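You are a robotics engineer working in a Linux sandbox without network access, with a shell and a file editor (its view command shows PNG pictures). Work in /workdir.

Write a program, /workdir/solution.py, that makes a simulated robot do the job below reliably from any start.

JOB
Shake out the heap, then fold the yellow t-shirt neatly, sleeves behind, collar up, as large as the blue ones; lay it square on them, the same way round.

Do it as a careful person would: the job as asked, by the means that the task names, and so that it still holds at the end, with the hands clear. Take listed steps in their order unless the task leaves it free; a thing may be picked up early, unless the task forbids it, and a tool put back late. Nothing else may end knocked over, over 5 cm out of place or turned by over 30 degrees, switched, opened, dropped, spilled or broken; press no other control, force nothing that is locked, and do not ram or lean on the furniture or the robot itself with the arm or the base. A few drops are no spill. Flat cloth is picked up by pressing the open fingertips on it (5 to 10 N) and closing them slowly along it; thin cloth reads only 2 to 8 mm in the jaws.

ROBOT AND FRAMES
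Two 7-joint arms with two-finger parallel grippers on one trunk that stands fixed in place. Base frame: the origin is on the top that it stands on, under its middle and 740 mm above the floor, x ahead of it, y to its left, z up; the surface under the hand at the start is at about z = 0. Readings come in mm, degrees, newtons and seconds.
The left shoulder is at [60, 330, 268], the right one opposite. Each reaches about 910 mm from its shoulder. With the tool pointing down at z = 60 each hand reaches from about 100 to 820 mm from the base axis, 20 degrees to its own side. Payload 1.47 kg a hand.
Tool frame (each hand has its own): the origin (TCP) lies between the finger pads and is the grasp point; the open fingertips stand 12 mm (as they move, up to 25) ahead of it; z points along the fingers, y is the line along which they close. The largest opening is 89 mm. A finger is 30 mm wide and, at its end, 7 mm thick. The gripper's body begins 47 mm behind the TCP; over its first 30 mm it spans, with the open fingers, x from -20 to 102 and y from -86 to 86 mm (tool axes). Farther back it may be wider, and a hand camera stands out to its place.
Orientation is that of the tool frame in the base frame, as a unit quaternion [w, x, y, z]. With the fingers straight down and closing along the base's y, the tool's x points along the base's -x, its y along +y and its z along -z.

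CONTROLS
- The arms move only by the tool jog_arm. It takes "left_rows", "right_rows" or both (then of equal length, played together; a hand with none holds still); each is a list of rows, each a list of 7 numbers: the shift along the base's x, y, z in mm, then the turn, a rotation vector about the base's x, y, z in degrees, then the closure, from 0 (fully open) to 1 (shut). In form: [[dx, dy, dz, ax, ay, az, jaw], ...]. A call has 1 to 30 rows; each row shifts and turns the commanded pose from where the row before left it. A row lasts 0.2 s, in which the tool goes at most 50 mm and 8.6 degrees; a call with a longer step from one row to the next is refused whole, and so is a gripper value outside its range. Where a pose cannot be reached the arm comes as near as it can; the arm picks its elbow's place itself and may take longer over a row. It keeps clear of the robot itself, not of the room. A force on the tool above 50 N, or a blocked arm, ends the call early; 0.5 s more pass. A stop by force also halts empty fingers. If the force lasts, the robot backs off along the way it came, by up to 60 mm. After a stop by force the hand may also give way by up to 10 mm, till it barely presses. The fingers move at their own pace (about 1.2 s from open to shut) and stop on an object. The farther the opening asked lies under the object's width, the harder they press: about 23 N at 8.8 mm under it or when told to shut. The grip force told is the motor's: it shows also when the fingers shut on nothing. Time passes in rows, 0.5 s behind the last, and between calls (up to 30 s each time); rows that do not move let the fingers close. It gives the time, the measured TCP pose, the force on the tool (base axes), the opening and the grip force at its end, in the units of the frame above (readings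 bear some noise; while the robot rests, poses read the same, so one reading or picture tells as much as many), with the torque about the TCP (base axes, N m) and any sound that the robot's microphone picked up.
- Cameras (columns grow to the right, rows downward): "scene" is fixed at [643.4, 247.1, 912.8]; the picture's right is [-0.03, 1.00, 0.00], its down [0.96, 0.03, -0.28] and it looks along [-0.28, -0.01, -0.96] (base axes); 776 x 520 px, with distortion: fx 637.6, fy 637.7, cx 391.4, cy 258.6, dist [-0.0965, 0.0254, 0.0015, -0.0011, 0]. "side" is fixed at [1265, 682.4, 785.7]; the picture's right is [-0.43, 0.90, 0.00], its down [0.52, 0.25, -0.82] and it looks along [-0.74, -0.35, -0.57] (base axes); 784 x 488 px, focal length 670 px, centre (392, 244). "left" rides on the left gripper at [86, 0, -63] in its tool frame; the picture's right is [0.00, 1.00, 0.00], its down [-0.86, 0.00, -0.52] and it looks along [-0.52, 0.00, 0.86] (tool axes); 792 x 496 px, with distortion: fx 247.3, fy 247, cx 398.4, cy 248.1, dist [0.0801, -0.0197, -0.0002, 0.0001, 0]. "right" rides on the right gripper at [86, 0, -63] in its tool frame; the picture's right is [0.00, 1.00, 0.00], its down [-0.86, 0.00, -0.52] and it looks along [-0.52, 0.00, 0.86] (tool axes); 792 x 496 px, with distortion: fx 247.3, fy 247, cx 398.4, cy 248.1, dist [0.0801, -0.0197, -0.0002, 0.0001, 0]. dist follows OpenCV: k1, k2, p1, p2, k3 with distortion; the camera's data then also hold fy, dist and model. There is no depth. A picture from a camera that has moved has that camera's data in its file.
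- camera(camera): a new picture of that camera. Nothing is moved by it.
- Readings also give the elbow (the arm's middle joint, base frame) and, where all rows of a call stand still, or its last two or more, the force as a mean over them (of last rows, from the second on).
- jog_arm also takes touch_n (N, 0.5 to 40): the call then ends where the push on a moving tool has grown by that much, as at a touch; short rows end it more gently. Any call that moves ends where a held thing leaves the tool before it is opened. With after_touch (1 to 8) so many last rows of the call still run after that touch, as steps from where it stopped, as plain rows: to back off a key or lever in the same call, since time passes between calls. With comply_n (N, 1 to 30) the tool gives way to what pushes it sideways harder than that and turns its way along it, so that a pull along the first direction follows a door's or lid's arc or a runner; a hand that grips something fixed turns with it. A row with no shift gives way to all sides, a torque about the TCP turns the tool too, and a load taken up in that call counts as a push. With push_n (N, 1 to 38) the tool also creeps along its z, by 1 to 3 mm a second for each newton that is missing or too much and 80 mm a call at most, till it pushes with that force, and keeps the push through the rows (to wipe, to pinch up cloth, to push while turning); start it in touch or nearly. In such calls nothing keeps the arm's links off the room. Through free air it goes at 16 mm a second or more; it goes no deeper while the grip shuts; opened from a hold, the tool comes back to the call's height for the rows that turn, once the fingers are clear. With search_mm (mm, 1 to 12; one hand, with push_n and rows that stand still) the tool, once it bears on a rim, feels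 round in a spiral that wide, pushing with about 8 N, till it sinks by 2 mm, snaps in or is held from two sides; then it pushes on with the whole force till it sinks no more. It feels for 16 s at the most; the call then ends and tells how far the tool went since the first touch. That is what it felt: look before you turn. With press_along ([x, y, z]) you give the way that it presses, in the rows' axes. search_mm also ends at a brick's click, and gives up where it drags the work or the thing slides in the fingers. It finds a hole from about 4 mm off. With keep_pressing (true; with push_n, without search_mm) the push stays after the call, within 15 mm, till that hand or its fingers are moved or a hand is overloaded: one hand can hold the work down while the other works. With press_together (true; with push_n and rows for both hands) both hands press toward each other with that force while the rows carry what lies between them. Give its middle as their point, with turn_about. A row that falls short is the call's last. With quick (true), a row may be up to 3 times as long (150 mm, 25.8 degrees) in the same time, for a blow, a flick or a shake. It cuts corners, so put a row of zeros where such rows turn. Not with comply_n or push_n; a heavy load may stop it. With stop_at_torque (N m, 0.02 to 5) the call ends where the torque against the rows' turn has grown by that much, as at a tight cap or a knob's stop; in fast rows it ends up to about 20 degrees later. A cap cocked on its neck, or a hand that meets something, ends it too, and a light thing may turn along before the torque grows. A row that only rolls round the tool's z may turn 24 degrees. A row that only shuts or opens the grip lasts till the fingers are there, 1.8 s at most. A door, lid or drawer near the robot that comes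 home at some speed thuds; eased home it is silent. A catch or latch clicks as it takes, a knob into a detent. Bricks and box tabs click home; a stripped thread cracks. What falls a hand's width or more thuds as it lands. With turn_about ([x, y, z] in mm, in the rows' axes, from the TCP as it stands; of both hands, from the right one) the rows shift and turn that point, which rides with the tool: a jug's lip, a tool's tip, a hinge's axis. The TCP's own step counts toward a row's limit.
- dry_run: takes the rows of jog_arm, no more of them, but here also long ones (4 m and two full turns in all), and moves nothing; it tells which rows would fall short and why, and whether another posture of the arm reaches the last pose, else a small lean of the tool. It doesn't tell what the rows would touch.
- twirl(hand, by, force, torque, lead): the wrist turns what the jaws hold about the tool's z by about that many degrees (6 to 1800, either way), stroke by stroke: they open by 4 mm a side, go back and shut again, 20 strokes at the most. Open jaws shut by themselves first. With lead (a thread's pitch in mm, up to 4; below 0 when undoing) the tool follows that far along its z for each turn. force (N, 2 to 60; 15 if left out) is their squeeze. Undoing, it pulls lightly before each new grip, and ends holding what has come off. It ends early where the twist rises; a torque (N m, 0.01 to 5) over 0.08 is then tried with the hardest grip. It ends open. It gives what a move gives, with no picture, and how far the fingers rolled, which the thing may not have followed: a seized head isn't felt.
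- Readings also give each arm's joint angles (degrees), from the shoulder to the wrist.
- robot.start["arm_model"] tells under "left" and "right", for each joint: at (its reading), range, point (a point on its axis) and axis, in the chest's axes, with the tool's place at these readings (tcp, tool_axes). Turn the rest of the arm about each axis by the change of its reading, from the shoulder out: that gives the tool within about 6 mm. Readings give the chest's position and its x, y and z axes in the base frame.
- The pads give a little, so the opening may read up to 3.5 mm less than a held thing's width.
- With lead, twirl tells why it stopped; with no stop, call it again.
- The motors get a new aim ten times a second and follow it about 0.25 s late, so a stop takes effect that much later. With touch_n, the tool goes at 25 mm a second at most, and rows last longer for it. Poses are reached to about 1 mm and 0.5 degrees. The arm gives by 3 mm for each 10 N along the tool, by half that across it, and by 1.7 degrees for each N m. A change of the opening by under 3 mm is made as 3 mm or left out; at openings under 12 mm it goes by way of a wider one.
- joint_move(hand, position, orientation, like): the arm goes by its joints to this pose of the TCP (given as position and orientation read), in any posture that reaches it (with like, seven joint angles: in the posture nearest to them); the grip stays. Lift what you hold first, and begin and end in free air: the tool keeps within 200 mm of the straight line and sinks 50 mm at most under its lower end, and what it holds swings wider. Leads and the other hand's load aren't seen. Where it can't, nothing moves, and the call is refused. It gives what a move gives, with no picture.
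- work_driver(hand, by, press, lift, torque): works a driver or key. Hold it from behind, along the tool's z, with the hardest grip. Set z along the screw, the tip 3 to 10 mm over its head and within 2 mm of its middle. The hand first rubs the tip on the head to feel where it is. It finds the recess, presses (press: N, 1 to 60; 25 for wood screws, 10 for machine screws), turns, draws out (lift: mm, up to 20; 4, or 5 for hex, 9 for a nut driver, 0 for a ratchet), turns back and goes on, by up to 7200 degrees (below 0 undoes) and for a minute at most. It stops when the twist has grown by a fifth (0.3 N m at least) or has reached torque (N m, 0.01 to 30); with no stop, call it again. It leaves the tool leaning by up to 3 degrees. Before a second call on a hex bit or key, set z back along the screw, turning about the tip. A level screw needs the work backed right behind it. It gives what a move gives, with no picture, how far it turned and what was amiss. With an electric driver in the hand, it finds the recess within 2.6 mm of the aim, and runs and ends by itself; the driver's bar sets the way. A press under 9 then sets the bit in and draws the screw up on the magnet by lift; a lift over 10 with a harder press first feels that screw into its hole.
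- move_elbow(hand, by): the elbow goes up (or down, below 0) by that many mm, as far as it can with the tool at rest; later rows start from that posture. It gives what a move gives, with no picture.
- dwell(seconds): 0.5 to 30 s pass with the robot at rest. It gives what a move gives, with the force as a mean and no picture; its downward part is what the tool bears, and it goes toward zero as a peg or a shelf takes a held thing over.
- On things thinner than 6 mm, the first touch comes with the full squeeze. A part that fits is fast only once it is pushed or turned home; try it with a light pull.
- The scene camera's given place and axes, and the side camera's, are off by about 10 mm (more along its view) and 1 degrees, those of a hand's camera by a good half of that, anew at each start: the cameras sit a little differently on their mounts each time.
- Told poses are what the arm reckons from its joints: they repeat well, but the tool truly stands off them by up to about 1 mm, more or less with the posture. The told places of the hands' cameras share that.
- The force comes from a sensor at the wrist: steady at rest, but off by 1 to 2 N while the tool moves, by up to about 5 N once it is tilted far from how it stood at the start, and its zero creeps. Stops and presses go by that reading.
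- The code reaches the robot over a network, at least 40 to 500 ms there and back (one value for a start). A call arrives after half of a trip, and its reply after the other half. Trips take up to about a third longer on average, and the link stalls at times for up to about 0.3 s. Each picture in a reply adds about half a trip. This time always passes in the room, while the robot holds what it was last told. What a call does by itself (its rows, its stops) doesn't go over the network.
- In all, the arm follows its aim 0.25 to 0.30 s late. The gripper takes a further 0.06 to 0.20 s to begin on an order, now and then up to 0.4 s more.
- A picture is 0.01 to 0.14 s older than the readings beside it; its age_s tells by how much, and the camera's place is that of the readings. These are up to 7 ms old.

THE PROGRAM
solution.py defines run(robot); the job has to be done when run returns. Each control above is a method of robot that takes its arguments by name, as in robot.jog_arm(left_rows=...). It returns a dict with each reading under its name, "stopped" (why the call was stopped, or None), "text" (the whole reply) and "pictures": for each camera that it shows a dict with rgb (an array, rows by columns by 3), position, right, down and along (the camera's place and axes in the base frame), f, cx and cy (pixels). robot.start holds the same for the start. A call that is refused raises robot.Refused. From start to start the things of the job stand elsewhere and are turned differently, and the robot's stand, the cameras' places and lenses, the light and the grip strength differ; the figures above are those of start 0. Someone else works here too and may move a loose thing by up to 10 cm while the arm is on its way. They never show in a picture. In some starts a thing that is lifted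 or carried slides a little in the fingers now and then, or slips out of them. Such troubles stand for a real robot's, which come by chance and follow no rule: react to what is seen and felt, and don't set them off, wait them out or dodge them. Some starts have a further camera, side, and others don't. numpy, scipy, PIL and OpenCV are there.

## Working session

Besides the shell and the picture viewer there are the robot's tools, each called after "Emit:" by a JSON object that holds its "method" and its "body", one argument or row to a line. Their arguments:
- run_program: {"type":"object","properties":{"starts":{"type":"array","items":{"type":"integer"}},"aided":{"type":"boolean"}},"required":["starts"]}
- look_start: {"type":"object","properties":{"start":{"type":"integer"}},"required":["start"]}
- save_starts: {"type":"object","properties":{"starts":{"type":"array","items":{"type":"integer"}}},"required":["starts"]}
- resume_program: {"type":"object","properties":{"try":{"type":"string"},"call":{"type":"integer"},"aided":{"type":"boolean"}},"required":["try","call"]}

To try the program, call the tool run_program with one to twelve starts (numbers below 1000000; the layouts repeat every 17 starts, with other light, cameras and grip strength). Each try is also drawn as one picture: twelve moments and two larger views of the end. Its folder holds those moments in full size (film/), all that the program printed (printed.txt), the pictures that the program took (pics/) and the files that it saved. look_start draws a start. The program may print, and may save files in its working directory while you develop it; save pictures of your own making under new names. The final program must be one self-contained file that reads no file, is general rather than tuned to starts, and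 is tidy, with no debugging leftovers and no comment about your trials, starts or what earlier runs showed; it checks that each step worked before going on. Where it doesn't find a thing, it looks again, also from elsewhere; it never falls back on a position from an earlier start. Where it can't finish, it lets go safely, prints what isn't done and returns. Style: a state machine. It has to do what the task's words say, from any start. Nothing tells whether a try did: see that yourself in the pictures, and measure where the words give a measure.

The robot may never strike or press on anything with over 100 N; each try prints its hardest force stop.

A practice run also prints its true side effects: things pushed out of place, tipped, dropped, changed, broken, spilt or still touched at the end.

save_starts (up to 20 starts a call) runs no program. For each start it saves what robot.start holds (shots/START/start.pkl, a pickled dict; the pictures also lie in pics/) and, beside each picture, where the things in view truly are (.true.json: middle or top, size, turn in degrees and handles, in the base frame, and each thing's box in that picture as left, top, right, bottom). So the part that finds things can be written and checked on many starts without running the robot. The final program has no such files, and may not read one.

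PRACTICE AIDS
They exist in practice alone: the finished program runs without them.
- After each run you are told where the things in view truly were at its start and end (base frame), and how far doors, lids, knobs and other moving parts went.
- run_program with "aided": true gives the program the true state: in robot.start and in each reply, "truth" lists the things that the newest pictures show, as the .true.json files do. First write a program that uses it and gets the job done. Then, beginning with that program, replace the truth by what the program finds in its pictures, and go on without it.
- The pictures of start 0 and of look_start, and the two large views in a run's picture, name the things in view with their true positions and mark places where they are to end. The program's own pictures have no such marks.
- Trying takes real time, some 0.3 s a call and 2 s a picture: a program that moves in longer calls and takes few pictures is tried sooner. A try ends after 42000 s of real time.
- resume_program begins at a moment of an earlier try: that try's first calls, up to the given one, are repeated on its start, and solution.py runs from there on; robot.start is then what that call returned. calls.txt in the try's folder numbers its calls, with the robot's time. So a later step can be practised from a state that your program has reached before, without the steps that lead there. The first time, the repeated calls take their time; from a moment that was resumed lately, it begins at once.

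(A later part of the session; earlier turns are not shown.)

View /tmp/m.jpg

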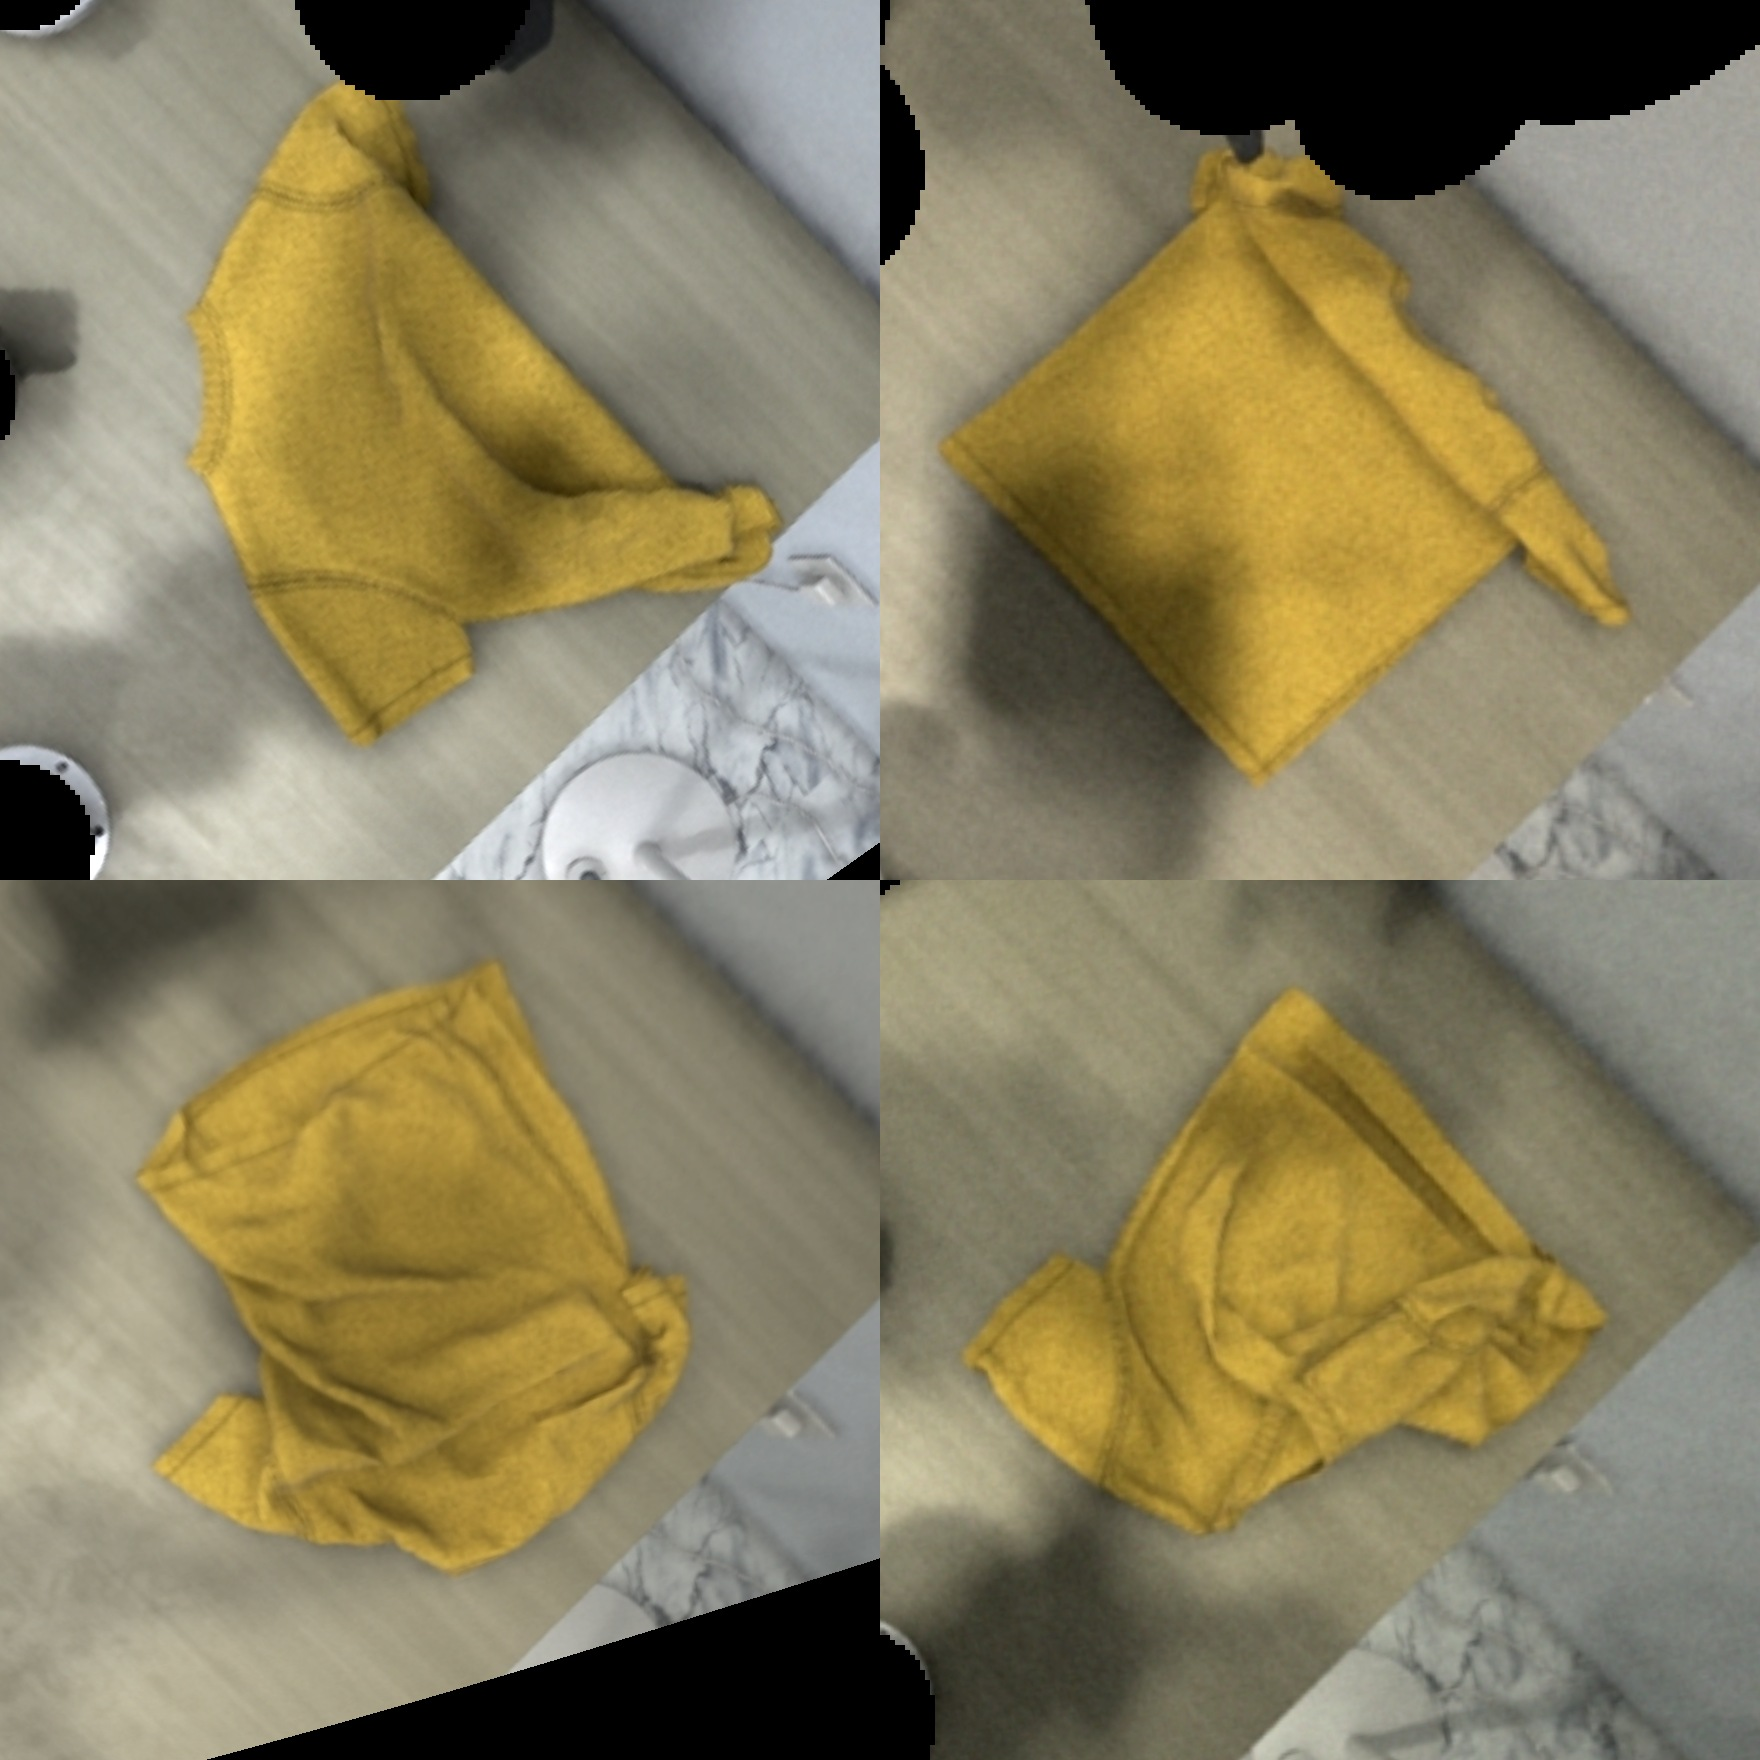

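```bash
cd /workdir; cat > dev/jit.py <<'E'
"""A tiny Python -> x86-64 (AVX-512VL) compiler. Types: 'i' int, 'f' float/vec4 (floats are kept broadcast),
arrays 'V' (n,4 float32), 'F' (float32), 'I' (int32)."""
import ast,inspect,mmap,ctypes,struct,textwrap,numpy as np
RAX,RCX,RDX,RBX,RSP,RBP,RSI,RDI=range(8)
IT=[RAX,RCX,RDX,RSI]; IV=[RBX,RBP,8,9,10,11,12,13,14,15]; NT=9
class C:
    def __init__(s,fn):
        t=ast.parse(textwrap.dedent(inspect.getsource(fn))).body[0]; s.g=fn.__globals__
        s.b=bytearray(); s.lab={}; s.fix=[]; s.nl=0; s.loops=[]; s.size=0; s.consts={}; s.ty={}; s.loc={}
        s.args=[(a.arg,a.annotation.value) for a in t.args.args]
        for n,y in s.args: s.ty[n]=y
        s.argslot={n:s.slot() for n,_ in s.args}
        use={}
        def walk(n,w):
            if isinstance(n,ast.Name): use[n.id]=use.get(n.id,0)+w
            if isinstance(n,ast.Assign) and isinstance(n.targets[0],ast.Name): s.ty.setdefault(n.targets[0].id,s.typ(n.value))
            if isinstance(n,ast.For): s.ty[n.target.id]='i'
            for c in ast.iter_child_nodes(n): walk(c,w*(4 if isinstance(n,(ast.For,ast.While)) else .7 if isinstance(n,ast.If) else 1))
        for n in t.body: walk(n,1)
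        iv=list(IV); fv=list(range(NT,32))
        for n in sorted(s.ty,key=lambda n:-use.get(n,0)):
            pool=fv if s.ty[n]=='f' else iv
            s.loc[n]=pool.pop(0) if pool else s.argslot.get(n) or s.slot()
        for r in(RBX,RBP,12,13,14,15): s.b+=(b'\x41' if r>7 else b'')+bytes([0x50+r%8])
        for n,y in s.args:
            if isinstance(s.loc[n],int): s.vmov(s.loc[n],s.argslot[n]) if y=='f' else s.io(0x8b,s.loc[n],s.argslot[n])
        s.end=s.new(); s.block(t.body); s.at(s.end)
        for r in(15,14,13,12,RBP,RBX): s.b+=(b'\x41' if r>7 else b'')+bytes([0x58+r%8])
        s.b+=b'\xc3'
        for p,l in s.fix: s.b[p:p+4]=struct.pack('<i',s.lab[l]-p-4)
        s.m=mmap.mmap(-1,len(s.b),prot=7); s.m.write(s.b)
        s.f=ctypes.CFUNCTYPE(ctypes.c_int64,ctypes.c_void_p)(ctypes.addressof(ctypes.c_char.from_buffer(s.m)))
        s.fr=np.zeros(s.size//4+4,'f4'); s.fi=s.fr.view('i8'); s.p=s.fr.ctypes.data
        for v,m in s.consts.items(): s.fr[m[3]//4:m[3]//4+4]=np.frombuffer(v,'f4')
    def __call__(s,*a):
        assert len(a)==len(s.args)
        for k,((n,y),v) in enumerate(zip(s.args,a)):
            if y=='f': s.fr[4*k:4*k+4]=v if np.ndim(v)==0 else (list(v)+[0])[:4]
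            elif y=='i': s.fi[2*k]=v
            else:
                assert v.flags.c_contiguous and v.dtype==('i4' if y=='I' else 'f4') and (y!='V' or v.shape[-1]==4),n
                s.fi[2*k]=v.ctypes.data
        return s.f(s.p)
    def slot(s): s.size+=16; return (RDI,None,0,s.size-16)
    def const(s,v):
        k=np.broadcast_to(np.asarray(v,'f4'),4).tobytes()
        if k not in s.consts: s.consts[k]=s.slot()
        return s.consts[k]
    def new(s): s.nl+=1; return s.nl
    def at(s,l): s.lab[l]=len(s.b)
    def jmp(s,l,cc=None): s.b+=b'\xe9' if cc is None else bytes([15,0x80+cc]); s.fix.append((len(s.b),l)); s.b+=bytes(4)
    def modrm(s,reg,rm):
        if isinstance(rm,int): return bytes([0xc0|reg%8<<3|rm%8])
        b,i,sc,d=rm
        return bytes([0x84|reg%8<<3,sc<<6|(4 if i is None else i%8)<<3|b%8])+struct.pack('<i',d)
    def io(s,op,reg,rm,w=1):
        x,b=(0,rm>>3) if isinstance(rm,int) else((rm[1] or 0)>>3,rm[0]>>3)
        s.b+=bytes([0x40|w<<3|reg>>3<<2|x<<1|b])+(bytes([op]) if op<256 else bytes([15,op&255]))+s.modrm(reg,rm)
    def ev(s,op,reg,v,rm,mm=1,pp=0,imm=None,w=0):
        x,b=(rm>>4,rm>>3&1) if isinstance(rm,int) else((rm[1] or 0)>>3,rm[0]>>3)
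        s.b+=bytes([0x62,((reg>>3&1)<<7|x<<6|b<<5|(reg>>4)<<4)^0xf0|mm,w<<7|(~v&15)<<3|4|pp,(~v>>4&1)<<3,op])+s.modrm(reg,rm)+(b'' if imm is None else bytes([imm]))
    def vmov(s,d,r):
        if d==r: return
        s.ev(0x10,d,0,r) if isinstance(d,int) else s.ev(0x11,r,0,d)
    def value(s,n):
        if isinstance(n,ast.Constant): return n.value
        if isinstance(n,ast.Name) and n.id not in s.ty: return s.g[n.id]
        if isinstance(n,ast.UnaryOp) and isinstance(n.op,ast.USub) and isinstance(n.operand,ast.Constant): return -n.operand.value
    def typ(s,n):
        v=s.value(n)
        if v is not None: return 'i' if isinstance(v,int) else 'f'
        if isinstance(n,ast.Name): return s.ty[n.id]
        if isinstance(n,ast.BinOp): return 'f' if 'f' in(s.typ(n.left),s.typ(n.right)) else 'i'
        if isinstance(n,ast.UnaryOp): return s.typ(n.operand)
        if isinstance(n,ast.Subscript): return 'i' if s.ty[n.value.id]=='I' else 'f'
        return 'i' if n.func.id=='int' else 'f'
    def addr(s,n,k):
        y=s.ty[n.value.id]; i=n.slice; d=0; size=16 if y=='V' else 4
        if isinstance(i,ast.BinOp) and isinstance(i.op,ast.Add) and s.value(i.right) is not None: d=s.value(i.right)*size; i=i.left
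        r=s.ireg(i,k); sc=2
        if y=='V': s.io(0x8d,IT[k],(r,r,0,0)); r=IT[k]; sc=3
        b=s.loc[n.value.id]
        if not isinstance(b,int): s.io(0x8b,IT[k+1],b); b=IT[k+1]
        return (b,r,sc,d)
    def ireg(s,n,k):
        r=s.iex(n,k)
        if isinstance(r,int): return r
        s.io(0x8b,IT[k],r); return IT[k]
    def iex(s,n,k):
        assert s.typ(n)=='i',ast.unparse(n)
        v=s.value(n); T=IT[k]
        if v is not None: s.io(0xc7,0,T); s.b+=struct.pack('<i',v); return T
        if isinstance(n,ast.Name): return s.loc[n.id]
        if isinstance(n,ast.Subscript): s.io(0x63,T,s.addr(n,k)); return T
        if isinstance(n,ast.Call): s.ev(0x2c,T,0,s.fex(n.args[0],NT-3,k),pp=2,w=1); return T
        a=s.iex(n.left,k)
        if a!=T: s.io(0x8b,T,a)
        if isinstance(n.op,(ast.LShift,ast.RShift)): s.io(0xc1,4 if isinstance(n.op,ast.LShift) else 7,T); s.b+=bytes([s.value(n.right)]); return T
        s.io({ast.Add:3,ast.Sub:0x2b,ast.Mult:0x1af,ast.BitAnd:0x23,ast.BitOr:0xb,ast.BitXor:0x33}[type(n.op)],T,s.iex(n.right,k+1)); return T
    def freg(s,n,t,k):
        r=s.fex(n,t,k)
        if isinstance(r,int): return r
        s.vmov(t,r); return t
    def fex(s,n,t,k=0):
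        assert t<NT,'expression too deep'
        v=s.value(n)
        if v is not None: return s.const(v)
        if s.typ(n)=='i': s.ev(0x2a,t,0,s.ireg(n,k),pp=2,w=1); s.ev(0x18,t,0,t,mm=2,pp=1); return t
        if isinstance(n,ast.Name): return s.loc[n.id]
        if isinstance(n,ast.Subscript):
            m=s.addr(n,k); s.vmov(t,m) if s.ty[n.value.id]=='V' else s.ev(0x18,t,0,m,mm=2,pp=1); return t
        if isinstance(n,ast.UnaryOp): s.ev(0x57,t,s.freg(n.operand,t,k),s.const(-0.)); return t
        if isinstance(n,ast.BinOp):
            a=s.freg(n.left,t,k); s.ev({ast.Add:0x58,ast.Mult:0x59,ast.Sub:0x5c,ast.Div:0x5e}[type(n.op)],t,a,s.fex(n.right,t+1,k)); return t
        f=n.func.id; a=s.freg(n.args[0],t,k); perm=lambda d,r,i:s.ev(4,d,0,r,mm=3,pp=1,imm=i)
        if f=='float': return a
        if f=='sqrt': s.ev(0x51,t,0,a)
        elif f=='rsqrt': s.ev(0x4e,t,0,a,mm=2,pp=1)
        elif f=='abs': s.ev(0x55,t+1,a,a); s.vmov(t+1,s.const(-0.)); s.ev(0x55,t,t+1,a)
        elif f=='floor': s.ev(8,t,0,a,mm=3,pp=1,imm=9)
        elif f in'XYZW': perm(t,a,0x55*'XYZW'.index(f))
        elif f in('min','max'): s.ev(0x5d if f=='min' else 0x5f,t,a,s.fex(n.args[1],t+1,k))
        elif f=='dot':
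            s.ev(0x59,t,a,s.fex(n.args[1],t+1,k)); perm(t+1,t,0xb1); s.ev(0x58,t,t,t+1); perm(t+1,t,0x4e); s.ev(0x58,t,t,t+1)
        elif f=='cross':
            b=s.freg(n.args[1],t+1,k); assert t+3<NT
            perm(t+2,b,0xc9); s.ev(0x59,t+2,t+2,a); perm(t+3,a,0xc9); s.ev(0x59,t+3,t+3,b); s.ev(0x5c,t,t+2,t+3); perm(t,t,0xc9)
        else: raise NameError(f)
        return t
    def cond(s,n,no):
        if isinstance(n,ast.BoolOp):
            if isinstance(n.op,ast.And):
                for v in n.values: s.cond(v,no)
            else:
                yes=s.new()
                for v in n.values[:-1]: nx=s.new(); s.cond(v,nx); s.jmp(yes); s.at(nx)
                s.cond(n.values[-1],no); s.at(yes)
            return
        a,b,op=n.left,n.comparators[0],type(n.ops[0])
        if 'f' in(s.typ(a),s.typ(b)):
            if op in(ast.Lt,ast.LtE): a,b,op=b,a,{ast.Lt:ast.Gt,ast.LtE:ast.GtE}[op]
            r=s.freg(a,0,0); s.ev(0x2e,r,0,s.fex(b,1,0)); s.jmp(no,{ast.Gt:6,ast.GtE:2,ast.Eq:5,ast.NotEq:4}[op])
        else:
            r=s.ireg(a,0); s.io(0x3b,r,s.iex(b,1)); s.jmp(no,{ast.Gt:14,ast.GtE:12,ast.Lt:13,ast.LtE:15,ast.Eq:5,ast.NotEq:4}[op])
    def assign(s,t,v):
        if isinstance(t,ast.Name):
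            d=s.loc[t.id]
            if s.ty[t.id]=='f': s.vmov(d,s.freg(v,0,0))
            else: s.io(0x89,s.ireg(v,0),d)
        elif s.ty[t.value.id]=='I': r=s.ireg(v,0); s.io(0x89,r,s.addr(t,1),w=0)
        else: r=s.freg(v,0,0); s.ev(0x11,r,0,s.addr(t,0),pp=0 if s.ty[t.value.id]=='V' else 2)
    def block(s,body):
        for n in body:
            if isinstance(n,ast.Assign): s.assign(n.targets[0],n.value)
            elif isinstance(n,ast.AugAssign): s.assign(n.target,ast.BinOp(n.target,n.op,n.value))
            elif isinstance(n,ast.If):
                no,end=s.new(),s.new(); s.cond(n.test,no); s.block(n.body)
                if n.orelse: s.jmp(end)
                s.at(no); s.block(n.orelse); s.at(end)
            elif isinstance(n,(ast.For,ast.While)):
                top,nx,end=s.new(),s.new(),s.new()
                if isinstance(n,ast.For):
                    a=n.iter.args; a=[ast.Constant(0)]*(len(a)==1)+a; s.assign(n.target,a[0]); lim=s.slot(); s.io(0x89,s.ireg(a[1],0),lim)
                    s.at(top); s.io(0x3b,s.ireg(n.target,0),lim); s.jmp(end,13)
                else: s.at(top); s.cond(n.test,end)
                s.loops.append((nx,end)); s.block(n.body); s.loops.pop(); s.at(nx)
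                if isinstance(n,ast.For): s.assign(n.target,ast.BinOp(n.target,ast.Add(),a[2] if len(a)>2 else ast.Constant(1)))
                s.jmp(top); s.at(end)
            elif isinstance(n,ast.Continue): s.jmp(s.loops[-1][0])
            elif isinstance(n,ast.Break): s.jmp(s.loops[-1][1])
            elif isinstance(n,ast.Return): s.io(0x8b,RAX,s.ireg(n.value,0)); s.jmp(s.end)
            elif not isinstance(n,(ast.Expr,ast.Pass)): raise SyntaxError(ast.unparse(n))
jit=C
if __name__=='__main__':
    EZ=(0,0,1,0)
    @jit
    def f(a:'V',b:'V',o:'V',q:'F',ix:'I',n:'i',k:'f'):
        c=0
        for i in range(n):
            j=ix[i]
            o[i]=cross(a[j],b[i])*k+dot(a[i],b[i])*EZ-abs(a[i])+floor(b[i])
            q[i]=sqrt(max(Y(a[i]),0.))+float(i*2+1)
            if X(a[i])<0. and j>2 or j==1:
                c+=1
            ix[i]=int(q[i]*10.)
        return c
    a,b=np.random.randn(2,9,4).astype('f4'); a[:,3]=b[:,3]=0; o=a*0; q=np.zeros(9,'f4'); ix=np.random.permutation(9).astype('i4'); j=ix.copy()
    print(f(a,b,o,q,ix,9,2.),(((a[:,0]<0)&(j>2))|(j==1)).sum())
    print(np.abs(o[:,:3]-(np.cross(a[j,:3],b[:,:3])*2+(a*b).sum(1)[:,None]*[0,0,1]-abs(a[:,:3])+np.floor(b[:,:3]))).max(),q-np.sqrt(np.maximum(a[:,1],0)),ix)
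E
python3 dev/jit.py
```

```text
4 4
4.76837158203125e-07 [ 1.  3.  5.  7.  9. 11. 13. 15. 17.] [ 24  30  50  81  90 110 137 150 173]
```

```bash
cd /workdir; ls; ls src dev runs; wc -l src/* dev/*.py solution.py
```

```text
dev
pics
runs
shots
solution.py
src
start0
dev:
__pycache__
aid.py
charts.py
core.py
jit.py
lib.py
mock0.py
mont.py
ov.py
table.py
top.py

runs:
002_start1
003_start0
003_start10
003_start14
003_start15
003_start2
003_start5
003_start6
003_start9
005_start1
005_start2
005_start3
005_start5
005_start6
005_start9

src:
a_geom.py
b_arm.py
c_body.py
d_sight.py
e_moves.py
  108 src/a_geom.py
  306 src/b_arm.py
  109 src/c_body.py
  194 src/d_sight.py
  292 src/e_moves.py
   34 dev/aid.py
   21 dev/charts.py
  121 dev/core.py
  189 dev/jit.py
   14 dev/lib.py
   48 dev/mock0.py
   12 dev/mont.py
   25 dev/ov.py
   56 dev/table.py
   27 dev/top.py
   87 solution.py
 1643 total
```

```bash
cd /workdir; cat src/a_geom.py src/b_arm.py
```

```text
import time

import cv2
import numpy as np
from scipy import ndimage as ndi
from scipy.optimize import least_squares
from scipy.spatial.transform import Rotation

HANDS = ("left", "right")
UP = np.array([0.0, 0.0, 1.0])


class Trouble(Exception):
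    """A step did not work; the state machine looks again and goes on from what it sees."""


# ---------------------------------------------------------------- geometry

def other(hand):
    return "left" if hand == "right" else "right"


def norm(v):
    return np.linalg.norm(v, axis=-1)


def unit(v):
    v = np.asarray(v, float)
    return v / np.maximum(norm(v), 1e-9)[..., None]


def heading(degrees):
    """The level unit vector at this angle from the base's x."""
    a = np.radians(degrees)
    return np.stack([np.cos(a), np.sin(a), 0 * a], -1)


def bearing(v):
    return np.degrees(np.arctan2(v[..., 1], v[..., 0]))


def wrap(degrees):
    return (degrees + 180) % 360 - 180


def at_height(p, z):
    return np.array([p[0], p[1], z], float)


def spin(rotvec):
    """Rotation matrices of rotation vectors (radians)."""
    rotvec = np.asarray(rotvec, float)
    return Rotation.from_rotvec(rotvec.reshape(-1, 3)).as_matrix().reshape(rotvec.shape + (3,))


def turn_between(a, b):
    """The rotation vectors that take frames a to frames b."""
    m = b @ np.swapaxes(a, -1, -2)
    return Rotation.from_matrix(m.reshape(-1, 3, 3)).as_rotvec().reshape(m.shape[:-1])


def tool_down(yaw, lean=0.0, toward=0.0):
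    """Fingers down with the tool's x at this yaw, then leant so that they point toward a bearing."""
    x = heading(yaw)
    frame = np.stack([x, np.cross(-UP, x), 0 * x - UP], -1)
    return spin(np.radians(lean)[..., None] * np.cross(-UP, heading(toward))) @ frame


def segment_distance(p, a, b):
    a, b = np.asarray(a, float), np.asarray(b, float)
    t = np.clip((p - a) @ (b - a) / max((b - a) @ (b - a), 1e-9), 0, 1)
    return norm(p - a - t[..., None] * (b - a))


class View:
    """A picture with its camera's data."""

    def __init__(self, picture):
        self.rgb = picture["rgb"]
        self.position = np.array(picture["position"], float)
        self.axes = np.array([picture["right"], picture["down"], picture["along"]], float)
        self.lens = np.array([[picture["f"], 0, picture["cx"]],
                              [0, picture.get("fy", picture["f"]), picture["cy"]], [0, 0, 1.0]])
        self.dist = np.array(picture.get("dist", np.zeros(5)), float)

    def pixels(self, local):
        """Pixels of points given in the camera's axes; far outside the picture where not in view."""
        z = np.maximum(local[..., 2], 1e-3)
        x, y = local[..., 0] / z, local[..., 1] / z
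        r2 = np.minimum(x * x + y * y, 100)
        (fx, _, cx), (_, fy, cy) = self.lens[:2]
        k1, k2, p1, p2, k3 = self.dist
        gain = 1 + r2 * (k1 + r2 * (k2 + r2 * k3))
        u = fx * (x * gain + 2 * p1 * x * y + p2 * (r2 + 2 * x * x)) + cx
        v = fy * (y * gain + p1 * (r2 + 2 * y * y) + 2 * p2 * x * y) + cy
        ahead = (local[..., 2] > 1) & (r2 < 1.1 * (cx * cx + cy * cy) / fx ** 2 + 0.1)
        return np.where(ahead[..., None], np.stack([u, v], -1), -999).astype(np.float32)

    def project(self, points):
        return self.pixels((points - self.position) @ self.axes.T)

    def rays(self, pixels):
        flat = cv2.undistortPoints(np.asarray(pixels, float).reshape(-1, 1, 2), self.lens, self.dist)[:, 0]
        return unit(np.c_[flat, np.ones(len(flat))] @ self.axes)

    def on_plane(self, pixels, z):
        rays = self.rays(pixels)
        return self.position + rays * ((z - self.position[2]) / np.minimum(rays[:, 2], -1e-3))[:, None]


# ---------------------------------------------------------------- the arms and the room

# Spheres round the right arm standing upright: link, place from the shoulder, radius. The left is its mirror image.
LINK_SPHERES = np.array([
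    (0, 0, 0, -225, 54), (0, 0, 0, -150, 46), (0, 0, 0, -70, 46), (0, 0, 15, 0, 50),
    (1, 0, 75, 0, 52), (1, 0, 80, 65, 50), (1, 0, 65, 135, 52), (1, 0, 0, 155, 48),
    (2, 10, 0, 225, 48), (2, 52, 15, 293, 48), (2, 52, -30, 293, 48),
    (3, 52, -80, 293, 48), (3, 15, -80, 345, 48), (3, -25, -60, 390, 48), (3, -25, 0, 400, 47),
    (4, -25, 0, 470, 44), (4, -25, -50, 555, 40), (4, -25, -55, 635, 42),
    (5, -25, 0, 635, 45), (5, -101, 0, 625, 48), (5, -101, 0, 700, 46)], float)
# Spheres round the gripper and its camera, in tool axes.
TOOL_SPHERES = np.array([(0, 0, -130, 52), (0, 0, -85, 48), (0, 52, -48, 30), (0, -52, -48, 30),
                         (86, 0, -63, 24), (-45, 0, -90, 25), (0, 0, -10, 22)], float)
RADII = np.r_[LINK_SPHERES[:, 4], TOOL_SPHERES[:, 3]]
SHOULDER, WRIST, GRIPPER = 8, 17, len(LINK_SPHERES)   # where these parts end or begin among the spheres
POLE = [((0, 0, 0), (0, 0, 60), 50), ((45, 0, 100), (-100, 0, 100), 32),
        ((-5, 0, 120), (-160, 0, 780), 24), ((-110, -25, 825), (-110, 25, 825), 75)]
TABLE_LENGTH, TABLE_DEPTH = 1430.0, 810.0
SHELF_DEPTH, SHELF_HEIGHT = 300.0, 678.0


class Arm:
    """Kinematics of one arm, for many postures at once (radians)."""

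    def __init__(self, model, chest, mirrored):
        self.at = np.radians(model["at"])
        self.limits = np.radians(model["range"])
        self.points = np.array(model["point"]) + chest
        self.axes = unit(model["axis"])
        self.base = at_height(self.points[0], 0)
        self.tcp = np.array(model["tcp"]) + chest
        self.tool = Rotation.from_matrix(np.array(model["tool_axes"]).T).as_matrix()
        self.cross = np.array([np.cross(np.eye(3), a) for a in self.axes])
        self.cross2 = self.cross @ self.cross
        turns, shifts = self.chain(np.zeros((1, 7)))
        link = LINK_SPHERES[:, 0].astype(int)
        upright = self.points[0] + LINK_SPHERES[:, 1:4] * [1, -1 if mirrored else 1, 1]
        self.link = np.r_[link, np.full(len(TOOL_SPHERES), 6)]
        self.centres = np.r_[np.einsum("sab,sa->sb", turns[0, link], upright - shifts[0, link]),
                             self.tcp + TOOL_SPHERES[:, :3] @ self.tool.T]

    def chain(self, q):
        d = (q - self.at)[..., None, None]
        turns = np.eye(3) + np.sin(d) * self.cross + (1 - np.cos(d)) * self.cross2
        shifts = self.points[..., None] - turns @ self.points[..., None]
        for j in range(1, 7):
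            shifts[:, j] = shifts[:, j - 1] + turns[:, j - 1] @ shifts[:, j]
            turns[:, j] = turns[:, j - 1] @ turns[:, j]
        return turns, shifts[..., 0]

    def pose(self, q):
        turns, shifts = self.chain(q)
        return turns[:, 6] @ self.tcp + shifts[:, 6], turns[:, 6] @ self.tool

    def spheres(self, q):
        turns, shifts = self.chain(q)
        return np.einsum("nsab,sb->nsa", turns[:, self.link], self.centres) + shifts[:, self.link]

    def follow(self, q, position, frame, steps):
        """Go toward tool poses with the least joint motion, as the arm's controller does. Also gives the miss."""
        for _ in range(steps):
            turns, shifts = self.chain(q)
            tcp = turns[:, 6] @ self.tcp + shifts[:, 6]
            axes = (turns @ self.axes[..., None])[..., 0]
            levers = tcp[:, None] - (turns @ self.points[..., None])[..., 0] - shifts
            jacobian = np.concatenate([np.cross(axes, levers), 200 * axes], 2)
            m = frame @ np.swapaxes(turns[:, 6] @ self.tool, 1, 2)
            twist = np.stack([m[:, 2, 1] - m[:, 1, 2], m[:, 0, 2] - m[:, 2, 0], m[:, 1, 0] - m[:, 0, 1]], 1) / 2
            angle = np.arctan2(norm(twist), (np.einsum("nii->n", m) - 1) / 2)
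            error = np.c_[position - tcp, 200 * unit(twist) * angle[:, None]]
            gram = np.swapaxes(jacobian, 1, 2) @ jacobian + 30 * np.eye(6)
            dq = (jacobian @ np.linalg.solve(gram, error[..., None]))[..., 0]
            dq *= np.minimum(1, 0.5 / np.maximum(np.abs(dq).max(1), 1e-9))[:, None]
            q = np.clip(q + dq, self.limits[:, 0], self.limits[:, 1])
        return q, norm(error)

    def postures(self, position, frame, rng, swivel=0.35):
        """An elbow-up posture for each tool pose, with the elbow swung out at random. Also gives the miss."""
        wrist = position - 247 * frame[:, :, 2] - self.points[0]
        around = np.arctan2(wrist[:, 1], wrist[:, 0])
        reach = np.clip(norm(wrist) - 50, 120, 620)
        hand = self.axes[0, 2]
        q = np.zeros((len(position), 7))
        q[:, 2] = swivel * rng.normal(size=len(q))
        q[:, 0] = hand * around - 0.7 * q[:, 2]
        q[:, 3] = 0.4 + np.arccos((reach ** 2 - 298 ** 2 - 351 ** 2) / (2 * 298 * 351))
        q[:, 1] = np.arctan2(norm(wrist[:, :2]), wrist[:, 2]) - 0.5 * q[:, 3]
        q[:, 5] = np.pi - q[:, 1] - q[:, 3]
        twist = turn_between(self.pose(q)[1], frame)
        q[:, 6] = -hand * twist[:, 2]
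        return self.follow(np.clip(q, self.limits[:, 0], self.limits[:, 1]), position, frame, 14)


class Room:
    """The table, with a wall and shelves along one side, a wall at one end and a fan off the other."""

    def __init__(self, angle, end, wall):
        self.axes = np.array([heading(angle), heading(angle + 90), UP])   # to the free end, to the wall, up
        self.end, self.wall = end, wall
        self.pile = None

    def on_table(self, points):
        """How far inside the table's outline the points lie."""
        u, v = points @ self.axes[0] - self.end, points @ self.axes[1] - self.wall
        return np.minimum(np.minimum(-u, u + TABLE_LENGTH), np.minimum(-v, v + TABLE_DEPTH))

    def from_walls(self, points):
        return np.minimum(self.wall - points @ self.axes[1], points @ self.axes[0] - self.end + TABLE_LENGTH)

    def gaps(self, centres):
        """The gap between each sphere of an arm and the nearest fixed thing."""
        u, v, z = np.moveaxis(centres @ self.axes.T - [self.end, self.wall, 0], -1, 0)
        beside, below = np.maximum(-SHELF_DEPTH - v, 0), np.maximum(SHELF_HEIGHT - z, 0)
        shelf = np.sqrt(beside ** 2 + below ** 2 + np.maximum(u - 10, 0) ** 2)
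        along = np.maximum(np.minimum(np.abs(u + 215), np.abs(u + TABLE_LENGTH - 215)) - 25, 0)
        bracket = np.sqrt(along ** 2 + np.maximum(-255 - v, 0) ** 2 + np.maximum(SHELF_HEIGHT - 25 - z, 0) ** 2)
        fan = np.sqrt((u - 470) ** 2 + (v + 420) ** 2 + (z - 250) ** 2) - 260
        gap = np.minimum.reduce([shelf, bracket, fan, -v, u + TABLE_LENGTH])
        for a, b, radius in POLE:
            gap = np.minimum(gap, segment_distance(centres, a, b) - radius)
        floor = np.hypot(z, np.minimum(self.on_table(centres), 0))
        if self.pile is not None:
            floor = np.minimum(floor, np.hypot(z - self.pile.height, np.maximum(self.pile.outside(centres), 0)))
        gap[..., SHOULDER:-1] = np.minimum(gap, floor + 12)[..., SHOULDER:-1]
        return gap - RADII


def sphere_gaps(a, a_radii, b, b_radii):
    """For each sphere of a, the gap to the nearest of b."""
    squares = (a * a).sum(-1)[..., None] + (b * b).sum(-1)[..., None, :] - 2 * a @ np.swapaxes(b, -1, -2)
    return (np.sqrt(np.maximum(squares, 0)) - b_radii).min(-1) - a_radii


class Planner:
    """Finds postures and paths that keep the arms off the room, the pole and each other."""

    def __init__(self, arms, room):
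        self.arms, self.room = arms, room
        self.rng = np.random.default_rng(0)
        # What stays of an arm wherever it is moved aside: its column and the room round its shoulder.
        rank = np.arange(len(RADII))
        column = np.where(rank[:, None] < 4, UP * (45 + 70 * rank[:, None]),
                          55 * heading(60.0 * rank) + UP * (270 + 60 * ((rank[:, None] - 4) // 6)))
        self.columns = {hand: arm.base + column for hand, arm in arms.items()}

    def clearance(self, hand, q, others=None):
        """The least gap in each posture; others are the other arm's spheres."""
        centres = self.arms[hand].spheres(q)
        gap = self.room.gaps(centres)[:, 4:].min(1)
        own = sphere_gaps(centres[:, WRIST:], RADII[WRIST:], centres[:, :SHOULDER + 1], RADII[:SHOULDER + 1])
        gap = np.minimum(gap, own.min(1) + 5)
        if others is not None:
            gap = np.minimum(gap, sphere_gaps(centres, RADII, others, RADII).min(1))
        return gap

    def strain(self, hand, q, miss, others=None):
        """Under 1 for a posture with room to spare, over 10 for one that will not do."""
        limits = self.arms[hand].limits
        spare = np.degrees(np.minimum(q - limits[:, 0], limits[:, 1] - q)).min(1)
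        gap = self.clearance(hand, q, others)
        return (np.maximum(40 - gap, 0) / 9) ** 2 + (np.maximum(10 - spare, 0) / 2.5) ** 2 + np.maximum(miss - 3, 0)

    def roll(self, hand, q, positions, frames, others=None):
        """Follow key poses (paths, keys, ...) from postures q. Gives the worst strain and the postures at the keys."""
        arm = self.arms[hand]
        worst = np.zeros(len(q))
        visited = [q]
        for k in range(1, positions.shape[1]):
            shift, turn = positions[:, k] - positions[:, k - 1], turn_between(frames[:, k - 1], frames[:, k])
            parts = int(np.clip(max(np.median(norm(shift)) / 70, np.median(norm(turn)) / 0.3), 0, 7)) + 1
            for t in np.arange(1, parts + 1) / parts:
                q, miss = arm.follow(q, positions[:, k - 1] + t * shift, spin(t * turn) @ frames[:, k - 1], 3)
                near = others if others is None or others.ndim == 2 else others[k - 1] + t * (others[k] - others[k - 1])
                worst = np.maximum(worst, self.strain(hand, q, miss, near))
            visited.append(q)
        return worst, np.stack(visited, 1)

    def easy_frames(self, hand, positions, yaws):
        """Tool frames for these points: down, but leant outward where the point is high or far."""
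        away = positions - self.arms[hand].base
        radius, z = norm(away[..., :2]), positions[..., 2]
        lean = np.clip((z - 200) * 0.22, 0, 75) * np.clip((radius - 220) / 250, 0, 1)
        lean = np.maximum(lean, np.clip((np.hypot(radius, 0.5 * z) - 660) * 0.27, 0, 70))
        return tool_down(yaws, lean, bearing(away))

    def rough_cost(self, hand, positions, yaws):
        """The strain of many paths (paths, keys, 3), judged by their key points alone."""
        flat = positions.reshape(-1, 3)
        q, miss = self.arms[hand].postures(flat, self.easy_frames(hand, flat, yaws.ravel()), self.rng, 0)
        return self.strain(hand, q, miss).reshape(positions.shape[:2]).max(1)

    def shape(self, hand, keys, start=None, others=None, rounds=7, count=72):
        """Choose the tool's frames along a path, within what each key allows, and the posture to begin in."""
        arm = self.arms[hand]
        positions = np.array([key.position for key in keys])
        yaws = np.array([key.yaw for key in keys])
        loose = np.array([[key.roll, key.pitch, key.swing] for key in keys])
        easy = self.easy_frames(hand, positions, yaws)
        wanted = np.array([key.frame() for key in keys])
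        mean = np.einsum("kab,ka->kb", tool_down(yaws), np.degrees(turn_between(wanted, easy)))
        mean = np.clip(mean, -loose, loose)
        spread = np.minimum(loose, 50) * 0.5
        best = None
        for attempt in range(rounds):
            drift = self.rng.normal(size=(count, 1, 3)) * 0.7 + self.rng.normal(size=(count, len(keys), 3)) * 0.6
            drift[:8] = 0
            offsets = np.clip(mean + spread * drift, -loose, loose)
            if best is not None:
                offsets[0] = best[3]
            axes = np.radians(offsets[..., None, :]) * tool_down(yaws)
            frames = spin(axes[..., 2]) @ spin(axes[..., 0] + axes[..., 1]) @ wanted
            if start is not None:
                q, miss = np.tile(start, (count, 1)), np.zeros(count)
                frames[:, 0] = arm.pose(start[None])[1]
            elif best is None:
                q, miss = arm.postures(np.tile(positions[0], (count, 1)), frames[:, 0], self.rng, 0.5)
            else:
                q = best[2][0] + 0.25 * self.rng.normal(size=(count, 7)) * (np.arange(count) > 0)[:, None]
                q, miss = arm.follow(q, positions[0], frames[:, 0], 7)
            worst, visited = self.roll(hand, q, np.tile(positions, (count, 1, 1)), frames, others)
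            worst += np.maximum(miss - 3, 0)
            cost = (worst + 1.5 * ((offsets / np.maximum(loose, 1)) ** 2).mean(1).sum(1)
                    + 0.25 * np.abs(np.diff(visited, axis=1)).max(2).sum(1) + 0.3 * np.abs(visited[:, 0, 2]))
            order = np.argsort(cost)
            best = worst[order[0]], frames[order[0]], visited[order[0]], offsets[order[0]], cost[order[0]]
            mean = offsets[order[:8]].mean(0)
            spread = 0.5 * spread + 0.6 * offsets[order[:8]].std(0)
            if (attempt >= 2 and best[0] < 0.7) or (attempt >= 2 and best[0] > 400 / attempt):
                break
        return Course(hand, keys, best[1], best[2], best[0], best[4])

    def route(self, hand, start, goal, others, floor):
        """Postures that lead from start to goal by straight joint moves, the TCP staying above floor.
        Among the postures tried on the way are some with the arm tucked in, to turn past the pole."""
        arm = self.arms[hand]
        ends = np.array([start, goal])
        least = min(self.clearance(hand, ends, others).min() - 3, 22)
        floor = min(floor, arm.pose(ends)[0][:, 2].min() - 15)

        def free(a, b):
            q = (a[:, None] + np.linspace(0, 1, 22)[:, None] * (b - a)[:, None]).reshape(-1, 7)
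            ok = (self.clearance(hand, q, others) > least) & (arm.pose(q)[0][:, 2] > floor)
            return ok.reshape(len(a), -1).all(1)

        if free(ends[:1], ends[1:])[0]:
            return [goal]
        trees = [[[start]], [[goal]]]
        for attempt in range(14):
            mix = self.rng.uniform(-0.1, 1.1, size=(150, 7))
            via = start + mix * (goal - start) + self.rng.normal(size=(150, 7)) * (0.2 + 0.06 * attempt)
            if attempt:
                via[:60, 1:6] = np.radians([-42, 0, 156, 0, 66] + self.rng.normal(size=(60, 5)) * [12, 12, 9, 15, 20])
                via[:30, 0] = ends[np.arange(30) % 2, 0] + 0.15 * self.rng.normal(size=30)
            via = np.clip(via, arm.limits[:, 0] + 0.1, arm.limits[:, 1] - 0.1)
            via = via[self.clearance(hand, via, others) > least]
            if not len(via):
                continue
            links = []
            for tree in trees:
                tips = np.array([branch[-1] for branch in tree])
                nearest = np.abs(via[:, None] - tips).max(2).argmin(1)
                links.append((nearest, free(tips[nearest], via)))
            both = np.flatnonzero(links[0][1] & links[1][1])
            if len(both):
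                paths = [trees[0][links[0][0][i]] + [via[i]] + trees[1][links[1][0][i]][::-1] for i in both]
                path = min(paths, key=lambda path: np.abs(np.diff(path, axis=0)).max(1).sum())
                short = [start]
                while len(path) > 1:
                    reached = free(np.tile(path[0], (len(path) - 1, 1)), np.array(path[1:]))
                    path = path[1 + max(np.flatnonzero(reached), default=0):]
                    short.append(path[0])
                return short[1:]
            for tree, (nearest, ok) in zip(trees, links):
                tree += [tree[nearest[i]] + [via[i]] for i in np.flatnonzero(ok)[:25]]
        return None


class Key:
    """A key point of a hand's path. The tool points down at a yaw, leant about its x (roll) and its y (pitch).
    The planner may add as much roll, pitch and yaw (swing) as given, in degrees."""

    def __init__(self, position, yaw, roll=0, pitch=0, swing=0, lean=(0, 0)):
        self.position, self.yaw = np.array(position, float), float(yaw)
        self.roll, self.pitch, self.swing, self.lean = roll, pitch, swing, lean

    def frame(self):
        return tool_down(self.yaw, *self.lean)


class Course:
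    """A planned path: its keys with the tool's frame and the arm's posture at each."""

    def __init__(self, hand, keys, frames, postures, strain, cost):
        self.hand, self.frames, self.postures, self.strain, self.cost = hand, frames, postures, strain, cost
        self.positions = np.array([key.position for key in keys])
        self.ok = strain < 10

    def pose(self, index):
        """The tool's pose at a key, or part of the way on to the next."""
        key, share = int(index), index % 1
        if not share:
            return self.positions[key], self.frames[key]
        return (self.positions[key] + share * (self.positions[key + 1] - self.positions[key]),
                spin(share * turn_between(self.frames[key], self.frames[key + 1])) @ self.frames[key])
```

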